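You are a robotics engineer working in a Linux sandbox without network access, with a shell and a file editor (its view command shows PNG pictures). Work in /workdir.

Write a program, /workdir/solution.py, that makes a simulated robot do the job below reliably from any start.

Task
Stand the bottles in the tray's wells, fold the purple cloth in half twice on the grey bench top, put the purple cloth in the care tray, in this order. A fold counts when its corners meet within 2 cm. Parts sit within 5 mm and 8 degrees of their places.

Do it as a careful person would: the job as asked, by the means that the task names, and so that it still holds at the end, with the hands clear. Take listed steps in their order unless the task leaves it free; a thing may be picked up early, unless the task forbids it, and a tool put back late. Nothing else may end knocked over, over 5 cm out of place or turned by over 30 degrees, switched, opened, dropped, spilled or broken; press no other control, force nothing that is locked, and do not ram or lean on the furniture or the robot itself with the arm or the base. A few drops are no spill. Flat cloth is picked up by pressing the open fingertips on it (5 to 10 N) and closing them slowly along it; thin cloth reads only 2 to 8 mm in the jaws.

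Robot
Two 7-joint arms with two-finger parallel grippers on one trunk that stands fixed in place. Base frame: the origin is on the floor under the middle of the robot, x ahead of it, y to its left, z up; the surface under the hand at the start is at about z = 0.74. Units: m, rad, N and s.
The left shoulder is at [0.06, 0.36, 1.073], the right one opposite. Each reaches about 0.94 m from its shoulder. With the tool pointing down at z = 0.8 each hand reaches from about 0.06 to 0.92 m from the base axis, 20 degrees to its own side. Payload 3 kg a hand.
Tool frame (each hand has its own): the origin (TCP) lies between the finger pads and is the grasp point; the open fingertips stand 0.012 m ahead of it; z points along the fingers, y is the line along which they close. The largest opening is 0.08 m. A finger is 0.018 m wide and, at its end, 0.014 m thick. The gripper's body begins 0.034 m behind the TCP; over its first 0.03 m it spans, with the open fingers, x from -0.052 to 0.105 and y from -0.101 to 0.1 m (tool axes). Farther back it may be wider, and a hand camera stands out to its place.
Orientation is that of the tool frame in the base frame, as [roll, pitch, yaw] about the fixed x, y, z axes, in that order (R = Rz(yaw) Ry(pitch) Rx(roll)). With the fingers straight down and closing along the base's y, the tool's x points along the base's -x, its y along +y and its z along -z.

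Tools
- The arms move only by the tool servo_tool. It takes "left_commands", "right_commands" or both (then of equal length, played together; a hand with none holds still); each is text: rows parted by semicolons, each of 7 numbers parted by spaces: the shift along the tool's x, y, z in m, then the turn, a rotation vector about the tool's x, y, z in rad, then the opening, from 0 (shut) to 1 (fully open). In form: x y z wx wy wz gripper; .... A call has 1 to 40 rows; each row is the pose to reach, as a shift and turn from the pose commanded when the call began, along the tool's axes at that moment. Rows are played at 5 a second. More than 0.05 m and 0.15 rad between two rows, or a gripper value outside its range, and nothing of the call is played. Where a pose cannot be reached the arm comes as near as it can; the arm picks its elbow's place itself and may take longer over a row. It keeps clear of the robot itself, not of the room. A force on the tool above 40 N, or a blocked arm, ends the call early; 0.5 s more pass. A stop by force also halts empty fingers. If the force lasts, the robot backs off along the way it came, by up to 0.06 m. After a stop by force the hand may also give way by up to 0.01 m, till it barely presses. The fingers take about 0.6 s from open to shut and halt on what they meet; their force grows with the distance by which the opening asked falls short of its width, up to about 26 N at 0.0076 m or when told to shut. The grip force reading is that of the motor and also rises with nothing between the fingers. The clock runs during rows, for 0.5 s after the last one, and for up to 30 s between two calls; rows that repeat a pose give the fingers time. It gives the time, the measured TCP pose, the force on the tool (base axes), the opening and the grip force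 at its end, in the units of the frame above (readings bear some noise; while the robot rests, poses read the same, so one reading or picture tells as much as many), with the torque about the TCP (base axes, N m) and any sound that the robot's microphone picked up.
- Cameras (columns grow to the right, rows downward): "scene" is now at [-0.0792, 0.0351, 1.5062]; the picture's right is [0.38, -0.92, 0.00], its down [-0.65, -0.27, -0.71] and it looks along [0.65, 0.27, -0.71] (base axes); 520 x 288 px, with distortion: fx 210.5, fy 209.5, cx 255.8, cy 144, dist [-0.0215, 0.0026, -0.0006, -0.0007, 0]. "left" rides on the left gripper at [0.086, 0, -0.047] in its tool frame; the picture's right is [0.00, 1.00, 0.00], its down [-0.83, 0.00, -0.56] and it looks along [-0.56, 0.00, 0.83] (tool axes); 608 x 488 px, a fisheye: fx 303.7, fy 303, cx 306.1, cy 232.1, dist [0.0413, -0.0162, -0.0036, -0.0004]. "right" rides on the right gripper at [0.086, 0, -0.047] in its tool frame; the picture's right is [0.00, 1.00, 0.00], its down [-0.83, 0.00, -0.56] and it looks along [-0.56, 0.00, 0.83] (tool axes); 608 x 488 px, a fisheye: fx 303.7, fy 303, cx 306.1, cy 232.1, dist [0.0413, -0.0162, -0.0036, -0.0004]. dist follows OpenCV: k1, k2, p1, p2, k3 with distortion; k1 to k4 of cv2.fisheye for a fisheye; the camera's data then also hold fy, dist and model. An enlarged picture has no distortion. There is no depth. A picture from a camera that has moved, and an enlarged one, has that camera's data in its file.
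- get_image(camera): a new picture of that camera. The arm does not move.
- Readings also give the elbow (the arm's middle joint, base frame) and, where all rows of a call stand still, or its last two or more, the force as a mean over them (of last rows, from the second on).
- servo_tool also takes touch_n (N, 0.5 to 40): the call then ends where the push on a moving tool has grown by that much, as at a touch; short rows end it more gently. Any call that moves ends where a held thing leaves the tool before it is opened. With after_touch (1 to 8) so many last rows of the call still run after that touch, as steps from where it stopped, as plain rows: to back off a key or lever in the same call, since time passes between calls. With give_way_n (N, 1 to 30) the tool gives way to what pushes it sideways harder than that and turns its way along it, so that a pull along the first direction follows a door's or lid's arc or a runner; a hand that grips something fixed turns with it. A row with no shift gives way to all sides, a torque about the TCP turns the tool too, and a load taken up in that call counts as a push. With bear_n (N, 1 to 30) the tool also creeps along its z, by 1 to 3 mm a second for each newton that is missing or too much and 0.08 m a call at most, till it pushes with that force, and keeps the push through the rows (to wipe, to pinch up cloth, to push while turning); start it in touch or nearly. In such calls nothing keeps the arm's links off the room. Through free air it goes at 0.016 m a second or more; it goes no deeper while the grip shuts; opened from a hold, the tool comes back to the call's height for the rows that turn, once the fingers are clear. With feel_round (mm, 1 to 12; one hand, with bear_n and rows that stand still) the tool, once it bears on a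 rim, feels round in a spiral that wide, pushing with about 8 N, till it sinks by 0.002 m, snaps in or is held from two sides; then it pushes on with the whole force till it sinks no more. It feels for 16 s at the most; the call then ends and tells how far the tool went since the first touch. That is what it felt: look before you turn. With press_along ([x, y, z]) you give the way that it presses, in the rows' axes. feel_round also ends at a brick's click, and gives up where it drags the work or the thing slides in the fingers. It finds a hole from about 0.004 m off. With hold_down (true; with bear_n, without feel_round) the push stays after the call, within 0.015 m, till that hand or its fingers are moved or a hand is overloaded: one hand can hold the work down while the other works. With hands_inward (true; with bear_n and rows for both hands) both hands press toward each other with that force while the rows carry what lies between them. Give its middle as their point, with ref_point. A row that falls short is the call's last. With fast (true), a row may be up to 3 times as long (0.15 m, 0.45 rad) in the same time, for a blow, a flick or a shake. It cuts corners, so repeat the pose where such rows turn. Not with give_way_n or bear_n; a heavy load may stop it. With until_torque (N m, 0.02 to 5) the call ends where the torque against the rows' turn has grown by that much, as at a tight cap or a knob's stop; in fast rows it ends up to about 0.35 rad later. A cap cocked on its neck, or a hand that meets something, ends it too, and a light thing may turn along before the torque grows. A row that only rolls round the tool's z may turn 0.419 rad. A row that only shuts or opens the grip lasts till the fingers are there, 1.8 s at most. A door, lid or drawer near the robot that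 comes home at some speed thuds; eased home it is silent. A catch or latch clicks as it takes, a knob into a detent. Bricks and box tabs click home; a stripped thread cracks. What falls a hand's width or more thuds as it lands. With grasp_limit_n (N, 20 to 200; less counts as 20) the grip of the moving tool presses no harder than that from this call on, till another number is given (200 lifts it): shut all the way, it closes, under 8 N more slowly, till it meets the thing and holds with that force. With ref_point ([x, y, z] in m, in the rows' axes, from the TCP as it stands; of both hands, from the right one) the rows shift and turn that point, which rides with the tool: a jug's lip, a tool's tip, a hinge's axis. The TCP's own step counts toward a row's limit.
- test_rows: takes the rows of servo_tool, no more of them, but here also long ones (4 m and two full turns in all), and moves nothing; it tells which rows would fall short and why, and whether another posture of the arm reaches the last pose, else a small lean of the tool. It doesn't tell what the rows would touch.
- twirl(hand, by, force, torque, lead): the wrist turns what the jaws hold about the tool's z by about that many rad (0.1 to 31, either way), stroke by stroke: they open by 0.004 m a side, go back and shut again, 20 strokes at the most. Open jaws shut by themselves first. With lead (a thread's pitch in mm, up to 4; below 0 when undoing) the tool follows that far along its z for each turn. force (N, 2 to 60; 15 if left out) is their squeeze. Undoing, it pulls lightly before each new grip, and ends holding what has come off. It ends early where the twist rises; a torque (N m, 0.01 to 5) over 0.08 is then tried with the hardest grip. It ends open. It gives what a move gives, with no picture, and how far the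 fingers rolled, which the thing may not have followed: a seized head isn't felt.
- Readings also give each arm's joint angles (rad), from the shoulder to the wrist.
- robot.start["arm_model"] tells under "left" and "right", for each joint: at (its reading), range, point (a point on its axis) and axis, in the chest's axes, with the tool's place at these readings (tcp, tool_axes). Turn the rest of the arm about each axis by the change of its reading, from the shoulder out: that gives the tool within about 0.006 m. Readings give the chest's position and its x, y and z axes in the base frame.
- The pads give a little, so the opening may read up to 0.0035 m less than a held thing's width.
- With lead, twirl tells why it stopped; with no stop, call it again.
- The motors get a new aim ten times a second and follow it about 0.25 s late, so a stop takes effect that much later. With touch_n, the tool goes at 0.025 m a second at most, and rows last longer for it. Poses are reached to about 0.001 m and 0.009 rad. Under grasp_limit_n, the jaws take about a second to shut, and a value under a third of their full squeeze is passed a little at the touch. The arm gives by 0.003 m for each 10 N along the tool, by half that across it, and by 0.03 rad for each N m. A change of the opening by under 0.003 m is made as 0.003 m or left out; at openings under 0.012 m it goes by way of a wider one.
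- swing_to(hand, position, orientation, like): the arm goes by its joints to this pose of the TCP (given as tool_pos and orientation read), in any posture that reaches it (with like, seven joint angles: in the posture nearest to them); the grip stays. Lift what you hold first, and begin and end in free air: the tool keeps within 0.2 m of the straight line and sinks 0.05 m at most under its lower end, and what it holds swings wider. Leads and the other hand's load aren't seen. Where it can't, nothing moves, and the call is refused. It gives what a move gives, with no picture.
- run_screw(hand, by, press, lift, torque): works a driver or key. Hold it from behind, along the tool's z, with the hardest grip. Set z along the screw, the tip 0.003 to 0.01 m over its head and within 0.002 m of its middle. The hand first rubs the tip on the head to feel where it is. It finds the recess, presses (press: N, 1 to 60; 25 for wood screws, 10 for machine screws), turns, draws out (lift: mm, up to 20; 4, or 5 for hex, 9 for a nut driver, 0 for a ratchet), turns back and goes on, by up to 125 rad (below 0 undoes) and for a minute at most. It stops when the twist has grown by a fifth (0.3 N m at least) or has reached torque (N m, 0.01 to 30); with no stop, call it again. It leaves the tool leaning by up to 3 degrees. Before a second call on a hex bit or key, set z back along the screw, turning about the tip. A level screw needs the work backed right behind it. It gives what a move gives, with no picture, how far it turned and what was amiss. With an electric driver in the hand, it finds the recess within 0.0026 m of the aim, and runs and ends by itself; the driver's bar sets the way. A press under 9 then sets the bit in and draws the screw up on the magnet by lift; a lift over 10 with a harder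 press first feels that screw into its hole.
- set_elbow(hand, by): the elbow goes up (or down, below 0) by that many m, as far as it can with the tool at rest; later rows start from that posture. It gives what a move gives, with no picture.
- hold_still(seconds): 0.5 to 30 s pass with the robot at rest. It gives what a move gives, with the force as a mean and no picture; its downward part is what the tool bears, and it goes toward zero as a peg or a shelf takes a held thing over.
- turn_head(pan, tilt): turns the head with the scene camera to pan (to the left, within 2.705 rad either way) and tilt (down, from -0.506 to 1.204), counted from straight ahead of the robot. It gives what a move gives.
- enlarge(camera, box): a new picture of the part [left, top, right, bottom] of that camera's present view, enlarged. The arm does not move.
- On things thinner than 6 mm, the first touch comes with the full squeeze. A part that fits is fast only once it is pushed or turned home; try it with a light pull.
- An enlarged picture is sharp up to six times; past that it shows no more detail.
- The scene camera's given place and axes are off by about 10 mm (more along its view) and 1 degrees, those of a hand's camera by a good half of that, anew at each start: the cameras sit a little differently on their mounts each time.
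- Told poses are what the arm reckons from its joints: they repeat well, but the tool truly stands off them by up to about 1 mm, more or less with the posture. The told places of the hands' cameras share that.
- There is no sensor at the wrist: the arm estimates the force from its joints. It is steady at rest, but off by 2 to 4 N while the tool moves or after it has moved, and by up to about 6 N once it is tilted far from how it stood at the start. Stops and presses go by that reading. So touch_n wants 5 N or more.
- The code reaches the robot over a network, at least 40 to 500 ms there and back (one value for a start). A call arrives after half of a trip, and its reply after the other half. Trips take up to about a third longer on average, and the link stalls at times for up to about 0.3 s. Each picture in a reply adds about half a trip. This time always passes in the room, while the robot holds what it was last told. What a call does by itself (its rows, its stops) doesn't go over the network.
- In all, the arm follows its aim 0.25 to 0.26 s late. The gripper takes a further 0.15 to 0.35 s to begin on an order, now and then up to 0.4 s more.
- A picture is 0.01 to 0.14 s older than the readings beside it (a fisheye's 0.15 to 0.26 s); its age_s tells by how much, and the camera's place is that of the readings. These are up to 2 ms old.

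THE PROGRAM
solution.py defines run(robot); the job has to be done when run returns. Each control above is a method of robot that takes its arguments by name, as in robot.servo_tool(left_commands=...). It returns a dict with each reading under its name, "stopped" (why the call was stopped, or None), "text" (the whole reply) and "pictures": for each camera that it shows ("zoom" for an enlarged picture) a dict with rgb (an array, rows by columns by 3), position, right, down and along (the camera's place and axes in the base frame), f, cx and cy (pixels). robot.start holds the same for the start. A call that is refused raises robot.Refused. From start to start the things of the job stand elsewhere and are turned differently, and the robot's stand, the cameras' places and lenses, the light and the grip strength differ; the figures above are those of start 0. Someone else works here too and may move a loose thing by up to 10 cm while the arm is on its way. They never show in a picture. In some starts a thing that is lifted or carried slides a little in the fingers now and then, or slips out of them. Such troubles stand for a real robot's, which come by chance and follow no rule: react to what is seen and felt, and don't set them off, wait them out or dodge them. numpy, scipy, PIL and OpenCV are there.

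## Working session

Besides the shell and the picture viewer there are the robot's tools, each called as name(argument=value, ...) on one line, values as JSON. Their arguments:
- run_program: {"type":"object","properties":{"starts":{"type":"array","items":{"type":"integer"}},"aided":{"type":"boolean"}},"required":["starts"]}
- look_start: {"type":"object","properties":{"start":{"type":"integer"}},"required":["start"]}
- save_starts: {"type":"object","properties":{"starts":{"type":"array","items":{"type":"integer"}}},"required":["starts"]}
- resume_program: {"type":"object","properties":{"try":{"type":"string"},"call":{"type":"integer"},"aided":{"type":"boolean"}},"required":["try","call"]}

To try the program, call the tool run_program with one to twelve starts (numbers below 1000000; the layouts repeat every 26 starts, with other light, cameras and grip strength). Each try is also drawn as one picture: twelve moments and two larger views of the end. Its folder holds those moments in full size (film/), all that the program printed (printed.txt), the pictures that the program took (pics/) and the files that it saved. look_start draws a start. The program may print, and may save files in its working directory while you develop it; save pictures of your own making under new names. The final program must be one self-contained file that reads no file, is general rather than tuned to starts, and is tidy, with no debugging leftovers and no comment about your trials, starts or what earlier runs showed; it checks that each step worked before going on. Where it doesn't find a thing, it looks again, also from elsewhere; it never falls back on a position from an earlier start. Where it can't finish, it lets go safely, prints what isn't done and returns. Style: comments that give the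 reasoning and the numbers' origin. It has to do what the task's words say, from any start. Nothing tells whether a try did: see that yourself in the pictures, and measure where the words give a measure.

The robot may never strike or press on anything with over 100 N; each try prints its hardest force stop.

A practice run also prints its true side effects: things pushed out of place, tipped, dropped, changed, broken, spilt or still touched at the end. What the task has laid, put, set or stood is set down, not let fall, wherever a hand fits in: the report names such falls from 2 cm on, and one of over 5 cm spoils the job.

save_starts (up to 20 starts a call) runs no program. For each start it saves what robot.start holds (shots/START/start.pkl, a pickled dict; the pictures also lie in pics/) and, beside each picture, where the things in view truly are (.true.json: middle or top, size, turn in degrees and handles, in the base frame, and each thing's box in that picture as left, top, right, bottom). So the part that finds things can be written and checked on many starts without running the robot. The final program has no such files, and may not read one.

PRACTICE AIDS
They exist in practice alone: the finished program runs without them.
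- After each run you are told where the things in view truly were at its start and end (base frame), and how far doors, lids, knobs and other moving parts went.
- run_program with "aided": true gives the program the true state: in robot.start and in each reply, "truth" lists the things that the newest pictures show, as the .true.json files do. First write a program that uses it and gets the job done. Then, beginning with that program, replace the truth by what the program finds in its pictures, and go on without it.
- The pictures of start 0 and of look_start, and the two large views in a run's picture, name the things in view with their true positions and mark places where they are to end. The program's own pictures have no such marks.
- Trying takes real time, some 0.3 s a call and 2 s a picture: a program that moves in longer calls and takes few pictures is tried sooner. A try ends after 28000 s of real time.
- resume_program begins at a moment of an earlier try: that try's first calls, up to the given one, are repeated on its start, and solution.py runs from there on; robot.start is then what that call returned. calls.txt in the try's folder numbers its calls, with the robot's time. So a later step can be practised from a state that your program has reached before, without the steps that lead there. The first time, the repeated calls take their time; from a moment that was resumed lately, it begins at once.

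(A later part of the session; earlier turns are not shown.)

run_program(starts=[27,28,29,30,32,34,37,47], aided=true)

```text
start 27: the program crashed; ended at 664 s after 350 calls; force stops 0; side effects: none; picture: runs/059_start27/film.png
truly, at the start (base frame, m): care tray middle [0.689, 0.408, 0.755], turned 97.0 degrees; polish bottle middle [0.607, -0.142, 0.795], turned 56.0 degrees; cleaner bottle middle [0.737, -0.103, 0.789], turned 100.0 degrees; oil bottle middle [0.544, 0.225, 0.783], turned 33.0 degrees; purple cloth middle [0.702, 0.105, 0.758], its own corners [[0.623, 0.108, 0.741], [0.658, 0.025, 0.744], [0.735, 0.132, 0.77], [0.624, 0.167, 0.741]], 24% lying open; grey bench top top [0.749, -0.467, 0.74], turned -90.0 degrees; tray top [0.717, 0.412, 0.745], turned 97.0 degrees; red lead middle [0.631, -0.245, 0.743]; red plug middle [0.531, -0.225, 0.746], turned -90.0 degrees; red plug middle [0.531, -0.265, 0.746], turned -90.0 degrees; yellow lead middle [0.63, -0.33, 0.743]; yellow plug middle [0.531, -0.31, 0.746], turned -90.0 degrees; yellow plug middle [0.531, -0.35, 0.746], turned -90.0 degrees
truly, at the end (base frame, m): care tray middle [0.689, 0.408, 0.755], turned 97.0 degrees; polish bottle middle [0.466, 0.022, 0.795], turned -80.0 degrees; cleaner bottle middle [0.58, 0.4, 0.794], turned 42.0 degrees; oil bottle middle [0.571, 0.466, 0.788], turned 65.0 degrees; purple cloth middle [0.702, 0.105, 0.758], its own corners [[0.622, 0.104, 0.741], [0.658, 0.025, 0.744], [0.735, 0.132, 0.77], [0.624, 0.167, 0.741]], 24% lying open; tray top [0.717, 0.412, 0.745], turned 97.0 degrees; red plug middle [0.531, -0.225, 0.746], turned -90.0 degrees; red plug middle [0.531, -0.265, 0.746], turned -90.0 degrees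; yellow plug middle [0.531, -0.31, 0.746], turned -90.0 degrees; yellow plug middle [0.531, -0.35, 0.746], turned -90.0 degrees; red lead middle [0.631, -0.245, 0.743]
Setback: test drop
Setback: test drop
Setback: test drop
Setback: a hand fell short of its pose
Setback: a hand fell short of its pose
Setback: a hand fell short of its pose
Setback: a hand fell short of its pose
Setback: a hand fell short of its pose
Setback: a hand fell short of its pose
Setback: a hand fell short of its pose
Setback: a hand fell short of its pose
Setback: a hand fell short of its pose
False
Traceback (most recent call last):
  File "solution.py", line 2161, in run
    print(persist(bench,Bottles(bench).advance,25)); rig.park(*HANDS)
                                                     ~~~~~~~~^^^^^^^^
  File "solution.py", line 410, in park
    self.move_hands(routes)
    ~~~~~~~~~~~~~~~^^^^^^^^
  File "solution.py", line 368, in move_hands
    raise Setback("a hand fell short of its pose")
<run_path>.Setback: a hand fell short of its pose

start 28: the program ran to its end; ended at 371 s after 204 calls; force stops 0; side effects: none; picture: runs/059_start28/film.png
truly, at the start (base frame, m): care tray middle [0.577, 0.42, 0.755], turned -127.0 degrees; polish bottle middle [0.745, 0.027, 0.795], turned 178.0 degrees; cleaner bottle middle [0.469, 0.166, 0.789], turned -61.0 degrees; oil bottle middle [0.515, -0.054, 0.783], turned 144.0 degrees; purple cloth middle [0.554, 0.091, 0.754], its own corners [[0.443, 0.091, 0.741], [0.485, 0.016, 0.741], [0.594, 0.081, 0.743], [0.6, 0.169, 0.741]], 27% lying open; grey bench top top [0.649, -0.467, 0.74], turned -90.0 degrees; tray top [0.555, 0.437, 0.745], turned -127.0 degrees; red plug middle [0.431, -0.225, 0.746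], turned -90.0 degrees; red lead middle [0.531, -0.245, 0.743]; red plug middle [0.431, -0.265, 0.746], turned -90.0 degrees; yellow plug middle [0.431, -0.31, 0.746], turned -90.0 degrees; yellow lead middle [0.53, -0.33, 0.743]; yellow plug middle [0.431, -0.35, 0.746], turned -90.0 degrees; tape tray middle [0.17, 0.624, 0.757], turned 0.0 degrees
truly, at the end (base frame, m): care tray middle [0.577, 0.42, 0.755], turned -127.0 degrees; polish bottle middle [0.786, 0.336, 0.76], turned -127.0 degrees; cleaner bottle middle [0.664, 0.35, 0.794], turned -60.0 degrees; oil bottle middle [0.597, 0.296, 0.813], turned 145.0 degrees; purple cloth middle [0.554, 0.091, 0.754], its own corners [[0.443, 0.091, 0.741], [0.485, 0.016, 0.741], [0.594, 0.081, 0.743], [0.6, 0.169, 0.741]], 27% lying open; tray top [0.555, 0.437, 0.745], turned -127.0 degrees; orange lead middle [0.41, -0.56, 0.743]; orange plug middle [0.39, -0.461, 0.746], turned 180.0 degrees; orange plug middle [0.43, -0.461, 0.746], turned -180.0 degrees; modular synthesizer middle [0.57, -0.535, 0.772], turned -90.0 degrees; blue plug middle [0.431, -0.72, 0.746], turned -90.0 degrees; blue plug middle [0.431, -0.76, 0.746], turned -90.0 degrees; blue lead middle [0.53, -0.74, 0.743]; tape tray middle [0.17, 0.624, 0.757], turned 0.0 degrees; green plug middle [0.431, -0.805, 0.746], turned -90.0 degrees; yellow plug middle [0.431, -0.35, 0.746], turned -90.0 degrees
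Setback: test drop
Setback: test drop
Setback: test drop
Setback: the polish bottle can't be made out
Setback: no hand can get at the fallen polish bottle
Setback: no hand can get at the fallen polish bottle
Setback: no hand can get at the fallen polish bottle
Setback: no hand can get at the fallen polish bottle
Setback: no hand can get at the fallen polish bottle
Setback: no hand can get at the fallen polish bottle
False

start 29: the program ran to its end; ended at 439 s after 241 calls; force stops 0; side effects: none; picture: runs/059_start29/film.png
truly, at the start (base frame, m): care tray middle [0.746, 0.313, 0.755], turned 87.0 degrees; polish bottle middle [0.476, -0.16, 0.795], turned 118.0 degrees; cleaner bottle middle [0.638, -0.03, 0.789], turned -16.0 degrees; oil bottle middle [0.704, -0.005, 0.783], turned 14.0 degrees; purple cloth middle [0.55, 0.069, 0.756], its own corners [[0.444, 0.05, 0.741], [0.5, -0.019, 0.741], [0.631, 0.099, 0.741], [0.512, 0.186, 0.742]], 27% lying open; tray top [0.773, 0.312, 0.745], turned 87.0 degrees; red plug middle [0.481, -0.225, 0.746], turned -90.0 degrees; red lead middle [0.581, -0.245, 0.743]; red plug middle [0.481, -0.265, 0.746], turned -90.0 degrees; yellow plug middle [0.481, -0.31, 0.746], turned -90.0 degrees; yellow lead middle [0.58, -0.33, 0.743]; yellow plug middle [0.481, -0.35, 0.746], turned -90.0 degrees; orange plug middle [0.48, -0.46, 0.746], turned -180.0 degrees; orange plug middle [0.44, -0.46, 0.746], turned -180.0 degrees
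truly, at the end (base frame, m): care tray middle [0.746, 0.313, 0.755], turned 87.0 degrees; polish bottle middle [0.607, 0.253, 0.825], turned 124.0 degrees; cleaner bottle middle [0.635, 0.323, 0.794], turned 36.0 degrees; oil bottle middle [0.798, 0.221, 0.788], turned -4.0 degrees; purple cloth middle [0.55, 0.069, 0.756], its own corners [[0.444, 0.05, 0.741], [0.5, -0.019, 0.741], [0.631, 0.099, 0.741], [0.512, 0.186, 0.742]], 27% lying open; grey bench top top [0.699, -0.467, 0.74], turned -90.0 degrees; tray top [0.773, 0.312, 0.745], turned 87.0 degrees; orange lead middle [0.46, -0.56, 0.743]; orange plug middle [0.44, -0.46, 0.746], turned -180.0 degrees; orange plug middle [0.48, -0.46, 0.746], turned -180.0 degrees; blue plug middle [0.481, -0.72, 0.746], turned -90.0 degrees; tape tray middle [0.22, 0.624, 0.757], turned 0.0 degrees; modular synthesizer middle [0.62, -0.535, 0.772], turned -90.0 degrees; blue plug middle [0.481, -0.76, 0.746], turned -90.0 degrees; green plug middle [0.481, -0.805, 0.746], turned -90.0 degrees; yellow plug middle [0.481, -0.35, 0.746], turned -90.0 degrees
Setback: test drop
Setback: row 1 steps farther than a row can; nothing moved
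Setback: row 1 steps farther than a row can; nothing moved
Setback: the oil bottle is not where it was seen
Setback: the oil bottle is not where it was seen
Setback: the oil bottle is not where it was seen
Setback: the oil bottle is not where it was seen
Setback: the oil bottle is not where it was seen
Setback: the oil bottle is not where it was seen
Setback: the oil bottle is not where it was seen
False

start 30: the program ran to its end; ended at 369 s after 197 calls; force stops 0; side effects: none; picture: runs/059_start30/film.png
truly, at the start (base frame, m): care tray middle [0.582, 0.48, 0.755], turned 46.0 degrees; polish bottle middle [0.729, -0.016, 0.795], turned -20.0 degrees; cleaner bottle middle [0.568, -0.066, 0.789], turned -22.0 degrees; oil bottle middle [0.543, -0.001, 0.783], turned -48.0 degrees; purple cloth middle [0.604, 0.191, 0.754], its own corners [[0.493, 0.191, 0.741], [0.535, 0.116, 0.741], [0.644, 0.181, 0.743], [0.65, 0.269, 0.741]], 27% lying open; grey bench top top [0.699, -0.367, 0.74], turned -90.0 degrees; tray top [0.602, 0.46, 0.745], turned 46.0 degrees; red lead middle [0.581, -0.145, 0.743]; red plug middle [0.481, -0.125, 0.746], turned -90.0 degrees; red plug middle [0.481, -0.165, 0.746], turned -90.0 degrees; yellow lead middle [0.58, -0.23, 0.743]; yellow plug middle [0.481, -0.21, 0.746], turned -90.0 degrees; yellow plug middle [0.481, -0.25, 0.746], turned -90.0 degrees
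truly, at the end (base frame, m): care tray middle [0.582, 0.48, 0.755], turned 46.0 degrees; polish bottle middle [0.415, 0.288, 0.795], turned -34.0 degrees; cleaner bottle middle [0.506, 0.559, 0.794], turned -2.0 degrees; oil bottle middle [0.562, 0.512, 0.758], turned -79.0 degrees; purple cloth middle [0.604, 0.191, 0.754], its own corners [[0.493, 0.191, 0.741], [0.535, 0.116, 0.741], [0.644, 0.181, 0.743], [0.65, 0.269, 0.741]], 27% lying open; tray top [0.602, 0.46, 0.745], turned 46.0 degrees; blue plug middle [0.481, -0.62, 0.746], turned -90.0 degrees; blue plug middle [0.481, -0.66, 0.746], turned -90.0 degrees; orange lead middle [0.46, -0.46, 0.743]; green plug middle [0.481, -0.705, 0.746], turned -90.0 degrees; green plug middle [0.481, -0.745, 0.746], turned -90.0 degrees; blue lead middle [0.58, -0.64, 0.743]; teal block middle [0.435, -0.83, 0.77], turned -90.0 degrees; tape tray middle [0.22, 0.724, 0.757], turned 0.0 degrees; orange plug middle [0.44, -0.361, 0.746], turned 180.0 degrees; modular synthesizer middle [0.62, -0.435, 0.772], turned -90.0 degrees
Setback: test drop
Setback: row 1 steps farther than a row can; nothing moved
Setback: test drop
Setback: a hand fell short of its pose
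Setback: a hand fell short of its pose
Setback: a hand fell short of its pose
Setback: a hand fell short of its pose
Setback: a hand fell short of its pose
Setback: a hand fell short of its pose
Setback: a hand fell short of its pose
Setback: a hand fell short of its pose
False

start 32: the program ran to its end; ended at 254 s after 158 calls; force stops 0; side effects: none; picture: runs/059_start32/film.png
truly, at the start (base frame, m): care tray middle [0.784, 0.435, 0.755], turned 153.0 degrees; polish bottle middle [0.553, 0.057, 0.795], turned 112.0 degrees; cleaner bottle middle [0.704, -0.103, 0.789], turned 104.0 degrees; oil bottle middle [0.666, 0.043, 0.783], turned -44.0 degrees; purple cloth middle [0.728, 0.154, 0.756], its own corners [[0.64, 0.201, 0.741], [0.653, 0.111, 0.741], [0.801, 0.113, 0.741], [0.731, 0.246, 0.744]], 27% lying open; tray top [0.797, 0.46, 0.745], turned 153.0 degrees; red plug middle [0.581, -0.175, 0.746], turned -90.0 degrees; red plug middle [0.581, -0.215, 0.746], turned -90.0 degrees; yellow plug middle [0.581, -0.26, 0.746], turned -90.0 degrees; red lead middle [0.681, -0.195, 0.743]; yellow plug middle [0.581, -0.3, 0.746], turned -90.0 degrees; yellow lead middle [0.68, -0.28, 0.743]; orange plug middle [0.54, -0.41, 0.746], turned -180.0 degrees; orange plug middle [0.58, -0.41, 0.746], turned -180.0 degrees
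truly, at the end (base frame, m): care tray middle [0.784, 0.435, 0.755], turned 153.0 degrees; polish bottle middle [0.759, 0.302, 0.825], turned 109.0 degrees; cleaner bottle middle [0.73, 0.339, 0.794], turned 105.0 degrees; oil bottle middle [0.67, 0.369, 0.788], turned -49.0 degrees; purple cloth middle [0.728, 0.154, 0.756], its own corners [[0.64, 0.201, 0.741], [0.653, 0.111, 0.741], [0.801, 0.113, 0.741], [0.731, 0.246, 0.744]], 27% lying open; tray top [0.797, 0.46, 0.745], turned 153.0 degrees; tape tray middle [0.32, 0.674, 0.757], turned 0.0 degrees; orange lead middle [0.56, -0.51, 0.743]; blue plug middle [0.581, -0.67, 0.746], turned -90.0 degrees; orange plug middle [0.54, -0.41, 0.746], turned -180.0 degrees; blue plug middle [0.581, -0.71, 0.746], turned -90.0 degrees; orange plug middle [0.58, -0.41, 0.746], turned -180.0 degrees; green plug middle [0.581, -0.755, 0.746], turned -90.0 degrees
Setback: row 1 steps farther than a row can; nothing moved
Setback: row 1 steps farther than a row can; nothing moved
Setback: test drop
True

start 34: the program crashed; ended at 373 s after 222 calls; force stops 0; side effects: none; picture: runs/059_start34/film.png
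truly, at the start (base frame, m): care tray middle [0.601, 0.406, 0.755], turned -7.0 degrees; polish bottle middle [0.44, -0.143, 0.795], turned 33.0 degrees; cleaner bottle middle [0.544, -0.14, 0.789], turned -28.0 degrees; oil bottle middle [0.342, 0.063, 0.783], turned -58.0 degrees; purple cloth middle [0.601, 0.074, 0.758], its own corners [[0.528, 0.1, 0.741], [0.544, 0.006, 0.745], [0.625, 0.083, 0.778], [0.545, 0.162, 0.741]], 24% lying open; grey bench top top [0.649, -0.467, 0.74], turned -90.0 degrees; tray top [0.598, 0.378, 0.745], turned -7.0 degrees; red lead middle [0.531, -0.245, 0.743]; red plug middle [0.431, -0.225, 0.746], turned -90.0 degrees; red plug middle [0.431, -0.265, 0.746], turned -90.0 degrees; yellow lead middle [0.53, -0.33, 0.743]; yellow plug middle [0.431, -0.31, 0.746], turned -90.0 degrees; yellow plug middle [0.431, -0.35, 0.746], turned -90.0 degrees
truly, at the end (base frame, m): care tray middle [0.601, 0.406, 0.755], turned -7.0 degrees; polish bottle middle [0.51, 0.514, 0.825], turned 25.0 degrees; cleaner bottle middle [0.654, 0.439, 0.762], turned -107.0 degrees; oil bottle middle [0.413, 0.29, 0.783], turned 3.0 degrees; purple cloth middle [0.601, 0.074, 0.758], its own corners [[0.528, 0.1, 0.741], [0.544, 0.006, 0.745], [0.625, 0.083, 0.778], [0.545, 0.162, 0.741]], 24% lying open; tray top [0.598, 0.378, 0.745], turned -7.0 degrees; orange lead middle [0.41, -0.56, 0.743]; tape tray middle [0.17, 0.624, 0.757], turned 0.0 degrees; orange plug middle [0.39, -0.461, 0.746], turned 180.0 degrees; orange plug middle [0.43, -0.461, 0.746], turned -180.0 degrees; modular synthesizer middle [0.57, -0.535, 0.772], turned -90.0 degrees; blue plug middle [0.431, -0.72, 0.746], turned -90.0 degrees; blue plug middle [0.431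, -0.76, 0.746], turned -90.0 degrees; blue lead middle [0.53, -0.74, 0.743]; green plug middle [0.431, -0.805, 0.746], turned -90.0 degrees; yellow plug middle [0.431, -0.35, 0.746], turned -90.0 degrees
Setback: test drop
Setback: test drop
Setback: test drop
Setback: no hand can get at the fallen cleaner bottle
Setback: a hand fell short of its pose
Setback: a hand fell short of its pose
Setback: a hand fell short of its pose
Setback: a hand fell short of its pose
Setback: a hand fell short of its pose
Setback: a hand fell short of its pose
Setback: a hand fell short of its pose
Setback: a hand fell short of its pose
False
Traceback (most recent call last):
  File "solution.py", line 2161, in run
    print(persist(bench,Bottles(bench).advance,25)); rig.park(*HANDS)
                                                     ~~~~~~~~^^^^^^^^
  File "solution.py", line 410, in park
    self.move_hands(routes)
    ~~~~~~~~~~~~~~~^^^^^^^^
  File "solution.py", line 368, in move_hands
    raise Setback("a hand fell short of its pose")
<run_path>.Setback: a hand fell short of its pose

start 37: the program ran to its end; ended at 346 s after 198 calls; force stops 0; side effects: none; picture: runs/059_start37/film.png
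truly, at the start (base frame, m): care tray middle [0.597, 0.374, 0.755], turned 126.0 degrees; polish bottle middle [0.794, -0.14, 0.795], turned -57.0 degrees; cleaner bottle middle [0.403, -0.096, 0.789], turned -129.0 degrees; oil bottle middle [0.697, -0.316, 0.783], turned -111.0 degrees; purple cloth middle [0.626, 0.109, 0.757], its own corners [[0.556, 0.133, 0.741], [0.53, 0.069, 0.743], [0.661, 0.13, 0.762], [0.576, 0.18, 0.741]], 24% lying open; grey bench top top [0.699, -0.467, 0.74], turned -90.0 degrees; tray top [0.619, 0.391, 0.745], turned 126.0 degrees; red plug middle [0.481, -0.225, 0.746], turned -90.0 degrees; red lead middle [0.581, -0.245, 0.743]; red plug middle [0.481, -0.265, 0.746], turned -90.0 degrees; yellow plug middle [0.481, -0.31, 0.746], turned -90.0 degrees; yellow lead middle [0.58, -0.33, 0.743]; yellow plug middle [0.481, -0.35, 0.746], turned -90.0 degrees; orange plug middle [0.48, -0.46, 0.746], turned -180.0 degrees; orange plug middle [0.44, -0.46, 0.746], turned -180.0 degrees
truly, at the end (base frame, m): care tray middle [0.597, 0.374, 0.755], turned 126.0 degrees; polish bottle middle [0.548, 0.254, 0.8], turned -57.0 degrees; cleaner bottle middle [0.505, 0.311, 0.794], turned -149.0 degrees; oil bottle middle [0.466, 0.367, 0.788], turned -139.0 degrees; purple cloth middle [0.626, 0.109, 0.757], its own corners [[0.556, 0.133, 0.741], [0.53, 0.069, 0.743], [0.661, 0.13, 0.762], [0.576, 0.18, 0.741]], 24% lying open; tray top [0.619, 0.391, 0.745], turned 126.0 degrees; orange lead middle [0.46, -0.56, 0.743]; orange plug middle [0.44, -0.46, 0.746], turned -180.0 degrees; orange plug middle [0.48, -0.46, 0.746], turned -180.0 degrees; blue plug middle [0.481, -0.72, 0.746], turned -90.0 degrees; tape tray middle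 [0.22, 0.624, 0.757], turned 0.0 degrees; modular synthesizer middle [0.62, -0.535, 0.772], turned -90.0 degrees; blue plug middle [0.481, -0.76, 0.746], turned -90.0 degrees; green plug middle [0.481, -0.805, 0.746], turned -90.0 degrees; yellow plug middle [0.481, -0.35, 0.746], turned -90.0 degrees; blue lead middle [0.58, -0.74, 0.743]
Setback: row 1 steps farther than a row can; nothing moved
Setback: row 1 steps farther than a row can; nothing moved
Setback: test drop
True

start 47: the program ran to its end; ended at 357 s after 223 calls; force stops 0; side effects: none; picture: runs/059_start47/film.png
truly, at the start (base frame, m): care tray middle [0.677, 0.435, 0.755], turned -133.0 degrees; polish bottle middle [0.819, -0.221, 0.795], turned -88.0 degrees; cleaner bottle middle [0.68, -0.097, 0.789], turned 5.0 degrees; oil bottle middle [0.798, -0.09, 0.783], turned 61.0 degrees; purple cloth middle [0.722, 0.074, 0.759], its own corners [[0.627, 0.08, 0.763], [0.668, 0.005, 0.751], [0.783, 0.075, 0.756], [0.67, 0.151, 0.741]], 22% lying open; tray top [0.657, 0.454, 0.745], turned -133.0 degrees; orange lead middle [0.56, -0.56, 0.743]; orange plug middle [0.54, -0.46, 0.746], turned -180.0 degrees; orange plug middle [0.58, -0.46, 0.746], turned -180.0 degrees; blue plug middle [0.581, -0.72, 0.746], turned -90.0 degrees; blue plug middle [0.581, -0.76, 0.746], turned -90.0 degrees; green plug middle [0.581, -0.805, 0.746], turned -90.0 degrees; yellow plug middle [0.581, -0.35, 0.746], turned -90.0 degrees; modular synthesizer middle [0.72, -0.535, 0.772], turned -90.0 degrees; green plug middle [0.581, -0.845, 0.746], turned -90.0 degrees; blue lead middle [0.68, -0.74, 0.743]
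truly, at the end (base frame, m): care tray middle [0.677, 0.435, 0.755], turned -133.0 degrees; polish bottle middle [0.804, 0.409, 0.8], turned -89.0 degrees; cleaner bottle middle [0.753, 0.355, 0.794], turned 8.0 degrees; oil bottle middle [0.708, 0.307, 0.788], turned 86.0 degrees; purple cloth middle [0.722, 0.074, 0.759], its own corners [[0.627, 0.08, 0.763], [0.668, 0.005, 0.751], [0.783, 0.075, 0.756], [0.67, 0.151, 0.741]], 22% lying open; tray top [0.657, 0.454, 0.745], turned -133.0 degrees; tape tray middle [0.32, 0.624, 0.757], turned 0.0 degrees; orange lead middle [0.56, -0.56, 0.743]; orange plug middle [0.54, -0.46, 0.746], turned -180.0 degrees; tape case middle [0.15, 0.631, 0.774], turned 6.0 degrees; orange plug middle [0.58, -0.46, 0.746], turned -180.0 degrees; blue plug middle [0.581, -0.72, 0.746], turned -90.0 degrees; folded teal t-shirt middle [0.236, 0.809, 0.771], turned 1.0 degrees; blue plug middle [0.581, -0.76, 0.746], turned -90.0 degrees
Setback: test drop
Setback: row 1 steps farther than a row can; nothing moved
Setback: test drop
True
```

```bash
cd /workdir && for s in 27 30 34; do echo "== $s"; grep -v '^  #' runs/059_start$s/log.txt | grep -v "^stands_in\|^spot_tray\|^fit_tilted\|^CARRY\|^fit_tray\|^fit_mounts\|^plan_carry\|^held\|^relay" | awk '/^CAN.*False/{n++; next} {print}' | cut -c1-230 | awk '/SHORT/{k++; if(k>3) next} /fell short/{j++; if(j>1) exit} {print}' | tail -22; done
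```

```text
== 27
spot_bottle ([0.688 0.409 1.695], cle) -> ([ 0.462 -0.007  0.756], [ 0.396 -0.918  0.   ])
locate_bottle (cle, [ 0.488 -0.068  0.756]) -> ([ 0.454 -0.01   0.761], [ 0.505 -0.862 -0.039], 0.7216)
TRUE {'name': 'cleaner bottle', 'centre': [0.479, -0.053, 0.756], 'size': [0.033, 0.033, 0.098], 'yaw': 29.0, 'tilt': 90, 'foot_top_z': [0.734, 0.778]}
INSPECT cleaner bottle [ 0.454 -0.01   0.761] [ 0.505 -0.862 -0.039] middle [ 0.478 -0.053  0.759] in tray 0.28180714381740735
CAN left True [ 0.5   -0.089  0.757 -1.04  -0.55   0.   ] [ 0.468  0.068  0.843 -0.821  1.06   0.   ]
plan_righting (cle, [ 0.454 -0.01   0.761], [ 0.505 -0.862 -0.039]) -> (left, [ 0.5   -0.089  0.757 -1.04  -0.55   0.   ], [ 0.468  0.068  0.831 -0.821  1.06   0.   ], 0.0100)
spot_bottle ([0.688 0.409 1.695], pol) -> ([0.486 0.212 0.76 ], [1. 0. 0.])
spot_bottle ([0.688 0.409 1.695], cle) -> ([0.472 0.06  0.74 ], [0. 0. 1.])
fit_bottle (cle, [0.472 0.06 ], 0.7400) -> ([0.474 0.063], 0.7727)
set_in_well (cle, [ 0.579  0.399  0.836 -0.525  0.     0.   ]) -> True
spot_bottle ([0.688 0.409 1.695], pol) -> ([0.486 0.212 0.76 ], [1. 0. 0.])
locate_bottle (pol, [0.564 0.212 0.76 ]) -> ([0.487 0.211 0.763], [ 0.999  0.045 -0.024], 0.8466)
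TRUE {'name': 'polish bottle', 'centre': [0.544, 0.212, 0.76], 'size': [0.04, 0.04, 0.11], 'yaw': -87.0, 'tilt': 90, 'foot_top_z': [0.732, 0.788]}
INSPECT polish bottle [0.487 0.211 0.763] [ 0.999  0.045 -0.024] middle [0.542 0.213 0.762] in tray 0.14691817074402141
CAN left True [ 0.518  0.212  0.762 -3.097 -0.3    0.   ] [ 0.468  0.12   0.776 -2.932 -0.3    0.   ]
plan_righting (pol, [0.487 0.211 0.763], [ 0.999  0.045 -0.024]) -> (left, [ 0.518  0.212  0.762 -3.097 -0.3    0.   ], [ 0.468  0.12   0.764 -2.932 -0.3    0.   ], 0.0200)
spot_bottle ([0.688 0.409 1.695], pol) -> ([0.442 0.103 0.76 ], [0.949 0.315 0.   ])
locate_bottle (pol, [0.516 0.128 0.76 ]) -> ([0.439 0.115 0.761], [ 0.98   0.196 -0.019], 0.8352)
TRUE {'name': 'polish bottle', 'centre': [0.494, 0.125, 0.76], 'size': [0.04, 0.04, 0.11], 'yaw': -78.0, 'tilt': 90, 'foot_top_z': [0.731, 0.788]}
INSPECT polish bottle [0.439 0.115 0.761] [ 0.98   0.196 -0.019] middle [0.493 0.126 0.76 ] in tray 0.20696762845720024
CAN right True [ 0.54   0.135  0.759  0.197 -0.25   0.   ] [0.468 0.024 0.855 0.955 1.34  0.   ]
plan_righting (pol, [0.439 0.115 0.761], [ 0.98   0.196 -0.019]) -> (right, [ 0.54   0.135  0.759  0.197 -0.25   0.   ], [0.468 0.024 0.843 0.955 1.34  0.   ], 0.0100)
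== 30
spot_bottle ([0.58  0.481 0.8  ], oil) -> ([0.54 0.   0.74], [0. 0. 1.])
locate_bottle (cle, [0.52  0.556 0.836]) -> ([0.519 0.555 0.768], [ 0.008 -0.002  1.   ], 0.6818)
TRUE {'name': 'cleaner bottle', 'centre': [0.522, 0.553, 0.819], 'size': [0.033, 0.033, 0.098], 'yaw': -3.0, 'tilt': 0, 'foot_top_z': [0.77, 0.868]}
INSPECT cleaner bottle [0.519 0.555 0.768] [ 0.008 -0.002  1.   ] middle [0.52  0.555 0.817] in tray 0.017895147798864378
fit_bottle (cle, [0.519 0.555], 0.7677) -> ([0.52  0.554], 0.7045)
set_in_well (cle, [0.504 0.561 0.836 0.025 0.    0.   ]) -> True
spot_bottle ([0.58  0.481 0.8  ], pol) -> ([0.496 0.473 0.765], [ 0.776 -0.631  0.   ])
spot_bottle ([0.58  0.481 0.8  ], oil) -> ([0.54 0.   0.74], [0. 0. 1.])
fit_bottle (oil, [0.54 0.  ], 0.7400) -> ([0.538 0.002], 0.5909)
DROP oil bottle 33 38 [0.059 0.027]
SETBACK test drop #106
spot_bottle ([0.58  0.481 0.8  ], pol) -> ([0.496 0.473 0.765], [ 0.776 -0.631  0.   ])
spot_bottle ([0.58  0.481 0.8  ], oil) -> ([0.601 0.524 0.758], [-0.976 -0.217  0.   ])
locate_bottle (pol, [0.556 0.424 0.765]) -> ([0.502 0.476 0.765], [ 0.725 -0.688 -0.02 ], 0.6136)
TRUE {'name': 'polish bottle', 'centre': [0.545, 0.436, 0.765], 'size': [0.04, 0.04, 0.11], 'yaw': 46.0, 'tilt': 90, 'foot_top_z': [0.739, 0.791]}
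INSPECT polish bottle [0.502 0.476 0.765] [ 0.725 -0.688 -0.02 ] middle [0.542 0.438 0.764] in tray -0.024404776997113894
CAN left True [ 0.576  0.405  0.763 -0.759 -0.25   0.   ] [ 0.416  0.288  0.855 -1.     1.34   0.   ]
plan_righting (pol, [0.502 0.476 0.765], [ 0.725 -0.688 -0.02 ]) -> (left, [ 0.576  0.405  0.763 -0.759 -0.25   0.   ], [ 0.416  0.288  0.843 -1.     1.34   0.   ], 0.0100)
SHORT #131 left hand out of reach, approached as far as the arm can: row 5 (row 5: joint 4 at its end (1 is at the shoulder); short by 0.005 m and 0.035 rad) [-1.13 -0.61  0.58  3.03  1.57  1.65 -2.52]
SHORT #133 left hand out of reach, approached as far as the arm can: row 1 (row 1: joint 4 at its end (1 is at the shoulder); short by 0.004 m and 0.035 rad) [-1.13 -0.62  0.58  3.03  1.57  1.64 -2.5 ]
SHORT #135 left hand out of reach, approached as far as the arm can: row 1 (row 1: joint 4 at its end (1 is at the shoulder); short by 0.004 m and 0.035 rad) [-1.11 -0.62  0.56  3.03  1.56  1.63 -2.5 ]
SETBACK a hand fell short of its pose #136
== 34
spot_bottle ([0.601 0.406 6.165], cle) -> ([0.607 0.445 0.761], [ 0.979 -0.202  0.   ])
spot_bottle ([0.601 0.406 6.165], oil) -> ([0.34  0.064 0.74 ], [0. 0. 1.])
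fit_bottle (oil, [0.34  0.064], 0.7400) -> ([0.342 0.062], 0.7500)
DROP oil bottle 24 30 [-0.024  0.065]
SETBACK test drop #76
spot_bottle ([0.601 0.406 6.165], cle) -> ([0.607 0.445 0.761], [ 0.979 -0.202  0.   ])
spot_bottle ([0.601 0.406 6.165], oil) -> ([0.588 0.446 0.758], [-0.072 -0.997  0.   ])
locate_bottle (cle, [0.672 0.432 0.761]) -> ([0.608 0.453 0.763], [ 0.959 -0.282 -0.007], 0.4659)
TRUE {'name': 'cleaner bottle', 'centre': [0.654, 0.439, 0.762], 'size': [0.033, 0.033, 0.098], 'yaw': -107.0, 'tilt': 90, 'foot_top_z': [0.743, 0.78]}
INSPECT cleaner bottle [0.608 0.453 0.763] [ 0.959 -0.282 -0.007] middle [0.655 0.439 0.763] in tray -0.03001181981248935
SETBACK no hand can get at the fallen cleaner bottle #90
spot_bottle ([0.601 0.406 6.165], cle) -> ([0.607 0.445 0.761], [ 0.979 -0.202  0.   ])
spot_bottle ([0.601 0.406 6.165], oil) -> ([0.588 0.446 0.758], [-0.072 -0.997  0.   ])
locate_bottle (oil, [0.584 0.392 0.758]) -> ([0.581 0.444 0.76 ], [-0.003 -1.    -0.026], 0.8864)
TRUE {'name': 'oil bottle', 'centre': [0.581, 0.4, 0.758], 'size': [0.026, 0.026, 0.086], 'yaw': -2.0, 'tilt': 90, 'foot_top_z': [0.74, 0.776]}
INSPECT oil bottle [0.581 0.444 0.76 ] [-0.003 -1.    -0.026] middle [0.581 0.401 0.759] in tray -0.04245996996569748
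CAN left True [ 0.581  0.365  0.762 -1.574 -0.55   0.   ] [ 0.408  0.292  0.831 -0.593  1.047  0.   ]
plan_righting (oil, [0.581 0.444 0.76 ], [-0.003 -1.    -0.026]) -> (left, [ 0.581  0.365  0.762 -1.574 -0.55   0.   ], [ 0.408  0.292  0.819 -0.593  1.047  0.   ], 0.0100)
SHORT #113 left hand out of reach, approached as far as the arm can: row 1 (row 1: the arm would meet the robot's body; short by 0.025 m and 0.0 rad) [-2.1   0.6   1.64  3.03  2.31  0.46 -3.47]
SHORT #115 left hand out of reach, approached as far as the arm can: row 1 (row 1: the arm would meet the robot's body; short by 0.025 m and 0.0 rad) [-2.1   0.6   1.64  3.03  2.31  0.47 -3.47]
SHORT #117 left hand out of reach, approached as far as the arm can: row 1 (row 1: the arm would meet the robot's body; short by 0.026 m and 0.0 rad) [-2.1   0.6   1.64  3.03  2.31  0.47 -3.47]
SETBACK a hand fell short of its pose #118
```

```bash
cd /workdir && for s in 27 30 34; do echo "== $s"; n=$(grep -n "^SHORT" runs/059_start$s/log.txt | head -1 | cut -d: -f1); sed -n $((n-9)),$((n+1))p runs/059_start$s/log.txt | cut -c1-250; done; for s in 28 29; do echo "== $s"; grep -v '^  #' runs/059_start$s/log.txt | grep -v "^stands_in\|^spot_tray\|^fit_tilted\|^CARRY\|^fit_tray\|^fit_mounts\|^plan_carry\|^held\|^relay" | awk '/^CAN.*False/{n++; next} {print}' | cut -c1-200 | awk '/DROP/{d=1} d{print}' | awk '/no hand|not where/{j++; if(j>2) exit} {print}' | tail -19; done
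```

```text
== 27
INSPECT polish bottle [0.547 0.312 0.758] [-0.992 -0.127  0.018] middle [0.492 0.305 0.759] in tray 0.07569086736035398
relay_place (pol) -> [0.528 0.212]
CAN left True [0.444 0.299 0.76  0.127 0.25  0.   ] [ 0.528  0.212  0.855 -3.106 -1.303  0.   ]
plan_righting (pol, [0.547 0.312 0.758], [-0.992 -0.127  0.018]) -> (left, [0.444 0.299 0.76  0.127 0.25  0.   ], [ 0.528  0.212  0.843 -3.106 -1.303  0.   ], 0.0100)
  #92 t=176.7 l p=[0.427, 0.2978, 0.8276] F=[3.1, 0.3, 1.2] w=0.0437 q=[-1.5, -0.4, 2.0, 2.8, 1.5, 0.2, -0.8]   
  #93 t=178.3 l p=[0.4447, 0.2995, 0.7601] F=[1.0, -1.3, 0.9] w=0.0437 q=[-1.7, -0.7, 2.3, 2.6, 1.9, 0.4, -1.0]   
  #94 t=179.7 l p=[0.4446, 0.2996, 0.7602] F=[1.1, -1.2, 0.9] w=0.019 q=[-1.7, -0.7, 2.3, 2.6, 1.9, 0.4, -1.0]   
  #95 t=188.3 l p=[0.5278, 0.2134, 0.8581] F=[1.0, -0.6, -1.3] w=0.0188 q=[-1.9, -0.3, 2.3, 2.5, 0.5, 0.4, -3.1]   
  #96 t=190.3 l p=[0.5278, 0.2127, 0.8578] F=[0.7, 0.9, -0.3] w=0.0188 q=[-1.9, -0.5, 2.3, 2.7, 0.1, -0.6, -2.5]   
SHORT #96 left hand out of reach, approached as far as the arm can: row 6 (row 6: joint 6 at its end (1 is at the shoulder); short by 0.0 m and 0.105 rad) [-1.86 -0.55  2.29  2.73  0.06 -0.57 -2.52]
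  #97 set_elbow t=191.2 left [-1.855, -0.546, 2.293, 2.726, 0.061, -0.572, -2.525]
== 30
  #124 t=265.9 l p=[0.5887, 0.3929, 0.831] F=[0.0, -0.2, -0.7] w=0.0443 q=[-2.3, -0.7, 2.2, 2.1, 0.5, 0.8, -1.1]   
  #125 t=267.7 l p=[0.577, 0.4057, 0.7629] F=[0.6, 0.3, 0.1] w=0.0443 q=[-2.4, -0.8, 2.4, 2.1, 0.6, 0.7, -1.2]   
  #126 t=269.4 l p=[0.5763, 0.4054, 0.7629] F=[1.0, -0.3, 1.2] w=0.0192 q=[-2.4, -0.8, 2.4, 2.1, 0.6, 0.7, -1.2]   
  #127 t=276.4 l p=[0.4163, 0.2881, 0.8545] F=[-1.0, -1.8, -4.5] w=0.0192 q=[-0.8, 0.2, 0.5, 2.8, 1.8, 1.2, -3.1]   
  #128 t=278.1 l p=[0.4162, 0.2885, 0.8426] F=[0.0, -3.3, -2.3] w=0.0192 q=[-0.8, 0.3, 0.5, 2.8, 1.8, 1.2, -3.1] {'touch_n': 6.0} stopped in row 3 (left hand): the force on the tool changed by as much as was asked; the c 
  #129 t=279.8 l p=[0.4153, 0.2884, 0.8423] F=[0.0, -2.3, -3.1] w=0.0432 q=[-0.8, 0.3, 0.5, 2.8, 1.8, 1.2, -3.1]   
  #130 t=281.6 l p=[0.3784, 0.3454, 0.8586] F=[0.7, -3.3, -4.6] w=0.0432 q=[-0.9, 0.2, 0.3, 2.9, 1.5, 1.3, -3.1]   
  #131 t=283.6 l p=[0.3811, 0.3471, 1.0043] F=[0.0, -3.5, -2.9] w=0.0432 q=[-1.1, -0.6, 0.6, 3.0, 1.6, 1.6, -2.5]   
  #131 t=283.6 r p=[0.3976, -0.5529, 1.1012] F=[-0.1, -2.6, -0.1] w=0.0439 q=[-0.2, -0.6, -0.3, 2.5, -0.2, 1.1, -0.4]   
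SHORT #131 left hand out of reach, approached as far as the arm can: row 5 (row 5: joint 4 at its end (1 is at the shoulder); short by 0.005 m and 0.035 rad) [-1.13 -0.61  0.58  3.03  1.57  1.65 -2.52]
  #132 set_elbow t=284.9 left [-1.031, -0.579, 0.48, 3.032, 1.548, 1.585, -2.517]
== 34
  #106 t=234.1 l p=[0.581, 0.3282, 0.8212] F=[1.1, 0.7, -2.0] w=0.0437 q=[-0.2, 0.5, 0.4, 2.2, -1.0, 0.9, -0.6]   
  #107 t=235.9 l p=[0.5815, 0.3648, 0.7622] F=[-0.1, 1.5, -1.3] w=0.0437 q=[-0.2, 0.6, 0.3, 2.1, -1.1, 0.8, -0.6]   
  #108 t=237.7 l p=[0.5815, 0.3648, 0.7624] F=[0.0, 1.6, -1.0] w=0.0189 q=[-0.2, 0.6, 0.3, 2.1, -1.1, 0.8, -0.6]   
  #109 t=245.4 l p=[0.4081, 0.2921, 0.8305] F=[0.2, -0.2, -1.8] w=0.0189 q=[-0.4, 0.1, 0.4, 2.9, 2.5, 0.9, -3.1]   
  #110 t=247.1 l p=[0.4091, 0.2918, 0.8186] F=[0.7, 0.8, -0.5] w=0.0189 q=[-0.4, 0.1, 0.4, 2.9, 2.5, 0.9, -3.1] {'touch_n': 6.0} stopped in row 3 (left hand): the force on the tool changed by as much as was asked; the c 
  #111 t=248.7 l p=[0.4087, 0.293, 0.8186] F=[0.6, 1.1, -2.3] w=0.0427 q=[-0.4, 0.1, 0.4, 2.9, 2.5, 0.9, -3.1]   
  #112 t=252.6 l p=[0.359, 0.3256, 0.8539] F=[0.1, 1.5, -2.0] w=0.0427 q=[-2.1, 0.6, 1.6, 3.0, 2.3, 0.5, -3.5]   
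  #113 t=254.3 l p=[0.3583, 0.3267, 0.859] F=[-0.4, 0.1, -3.9] w=0.0427 q=[-2.1, 0.6, 1.6, 3.0, 2.3, 0.5, -3.5]   
  #113 t=254.3 r p=[0.4004, -0.5804, 1.099] F=[0.6, -0.1, 0.0] w=0.0441 q=[-0.3, -0.5, -0.3, 2.5, -0.1, 1.1, -0.5]   
SHORT #113 left hand out of reach, approached as far as the arm can: row 1 (row 1: the arm would meet the robot's body; short by 0.025 m and 0.0 rad) [-2.1   0.6   1.64  3.03  2.31  0.46 -3.47]
  #114 set_elbow t=255.5 left [-2.103, 0.599, 1.644, 3.03, 2.307, 0.466, -3.471]
== 28
SETBACK test drop #99
spot_bottle ([0.577 0.419 4.065], pol) -> ([0.741 0.446 0.76 ], [ 0.087 -0.996  0.   ])
locate_bottle (pol, [0.748 0.368 0.76 ]) -> ([0.822 0.309 0.761], [-0.796  0.606 -0.   ], 0.3409)
TRUE {'name': 'polish bottle', 'centre': [0.786, 0.336, 0.76], 'size': [0.04, 0.04, 0.11], 'yaw': -127.0, 'tilt': 90, 'foot_top_z': [0.732, 0.788]}
SETBACK the polish bottle can't be made out #113
spot_bottle ([0.577 0.419 4.065], pol) -> ([0.741 0.446 0.76 ], [ 0.087 -0.996  0.   ])
locate_bottle (pol, [0.748 0.368 0.76 ]) -> ([0.821 0.308 0.76 ], [-0.796  0.605  0.004], 0.4205)
TRUE {'name': 'polish bottle', 'centre': [0.786, 0.336, 0.76], 'size': [0.04, 0.04, 0.11], 'yaw': -127.0, 'tilt': 90, 'foot_top_z': [0.732, 0.788]}
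INSPECT polish bottle [0.821 0.308 0.76 ] [-0.796  0.605  0.004] middle [0.777 0.341 0.76 ] in tray 0.18443808916603965
SETBACK no hand can get at the fallen polish bottle #127
spot_bottle ([0.577 0.419 4.065], pol) -> ([0.741 0.446 0.76 ], [ 0.087 -0.996  0.   ])
locate_bottle (pol, [0.748 0.368 0.76 ]) -> ([0.82  0.309 0.762], [-0.797  0.604  0.008], 0.4034)
TRUE {'name': 'polish bottle', 'centre': [0.786, 0.336, 0.76], 'size': [0.04, 0.04, 0.11], 'yaw': -127.0, 'tilt': 90, 'foot_top_z': [0.732, 0.788]}
INSPECT polish bottle [0.82  0.309 0.762] [-0.797  0.604  0.008] middle [0.776 0.343 0.762] in tray 0.18314670484349693
SETBACK no hand can get at the fallen polish bottle #142
spot_bottle ([0.577 0.419 4.065], pol) -> ([0.737 0.442 0.76 ], [ 0.087 -0.996  0.   ])
locate_bottle (pol, [0.744 0.364 0.76 ]) -> ([0.821 0.309 0.76 ], [-0.799  0.602  0.001], 0.4091)
TRUE {'name': 'polish bottle', 'centre': [0.786, 0.336, 0.76], 'size': [0.04, 0.04, 0.11], 'yaw': -127.0, 'tilt': 90, 'foot_top_z': [0.732, 0.788]}
INSPECT polish bottle [0.821 0.309 0.76 ] [-0.799  0.602  0.001] middle [0.777 0.342 0.76 ] in tray 0.1843251915595746
== 29
DROP oil bottle 12 27 [-0.087 -0.056]
SETBACK row 1 steps farther than a row can; nothing moved #98
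spot_bottle ([0.744 0.311 1.519], oil) -> ([0.792 0.22  0.745], [0. 0. 1.])
locate_bottle (oil, [0.792 0.22  0.799]) -> ([0.794 0.218 0.744], [0.01  0.006 1.   ], 0.6136)
TRUE {'name': 'oil bottle', 'centre': [0.798, 0.221, 0.788], 'size': [0.026, 0.026, 0.086], 'yaw': -4.0, 'tilt': 0, 'foot_top_z': [0.745, 0.831]}
INSPECT oil bottle [0.794 0.218 0.744] [0.01  0.006 1.   ] middle [0.795 0.219 0.787] in tray -0.015238517251295408
fit_bottle (oil, [0.794 0.218], 0.7443) -> ([0.796 0.22 ], 0.4318)
SETBACK the oil bottle is not where it was seen #120
spot_bottle ([0.743 0.311 1.519], oil) -> ([0.796 0.22  0.745], [0. 0. 1.])
locate_bottle (oil, [0.796 0.22  0.799]) -> ([0.796 0.22  0.744], [-0.006 -0.006  1.   ], 0.6193)
TRUE {'name': 'oil bottle', 'centre': [0.798, 0.221, 0.788], 'size': [0.026, 0.026, 0.086], 'yaw': -4.0, 'tilt': 0, 'foot_top_z': [0.745, 0.831]}
INSPECT oil bottle [0.796 0.22  0.744] [-0.006 -0.006  1.   ] middle [0.796 0.219 0.787] in tray -0.016689265200334924
fit_bottle (oil, [0.796 0.22 ], 0.7437) -> ([0.796 0.22 ], 0.4886)
SETBACK the oil bottle is not where it was seen #139
spot_bottle ([0.743 0.311 1.519], oil) -> ([0.792 0.22  0.745], [0. 0. 1.])
locate_bottle (oil, [0.792 0.22  0.799]) -> ([0.796 0.219 0.744], [-0.014  0.009  1.   ], 0.5909)
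TRUE {'name': 'oil bottle', 'centre': [0.798, 0.221, 0.788], 'size': [0.026, 0.026, 0.086], 'yaw': -4.0, 'tilt': 0, 'foot_top_z': [0.745, 0.831]}
INSPECT oil bottle [0.796 0.219 0.744] [-0.014  0.009  1.   ] middle [0.795 0.22  0.787] in tray -0.01607165694245974
fit_bottle (oil, [0.796 0.219], 0.7444) -> ([0.796 0.22 ], 0.4205)
```

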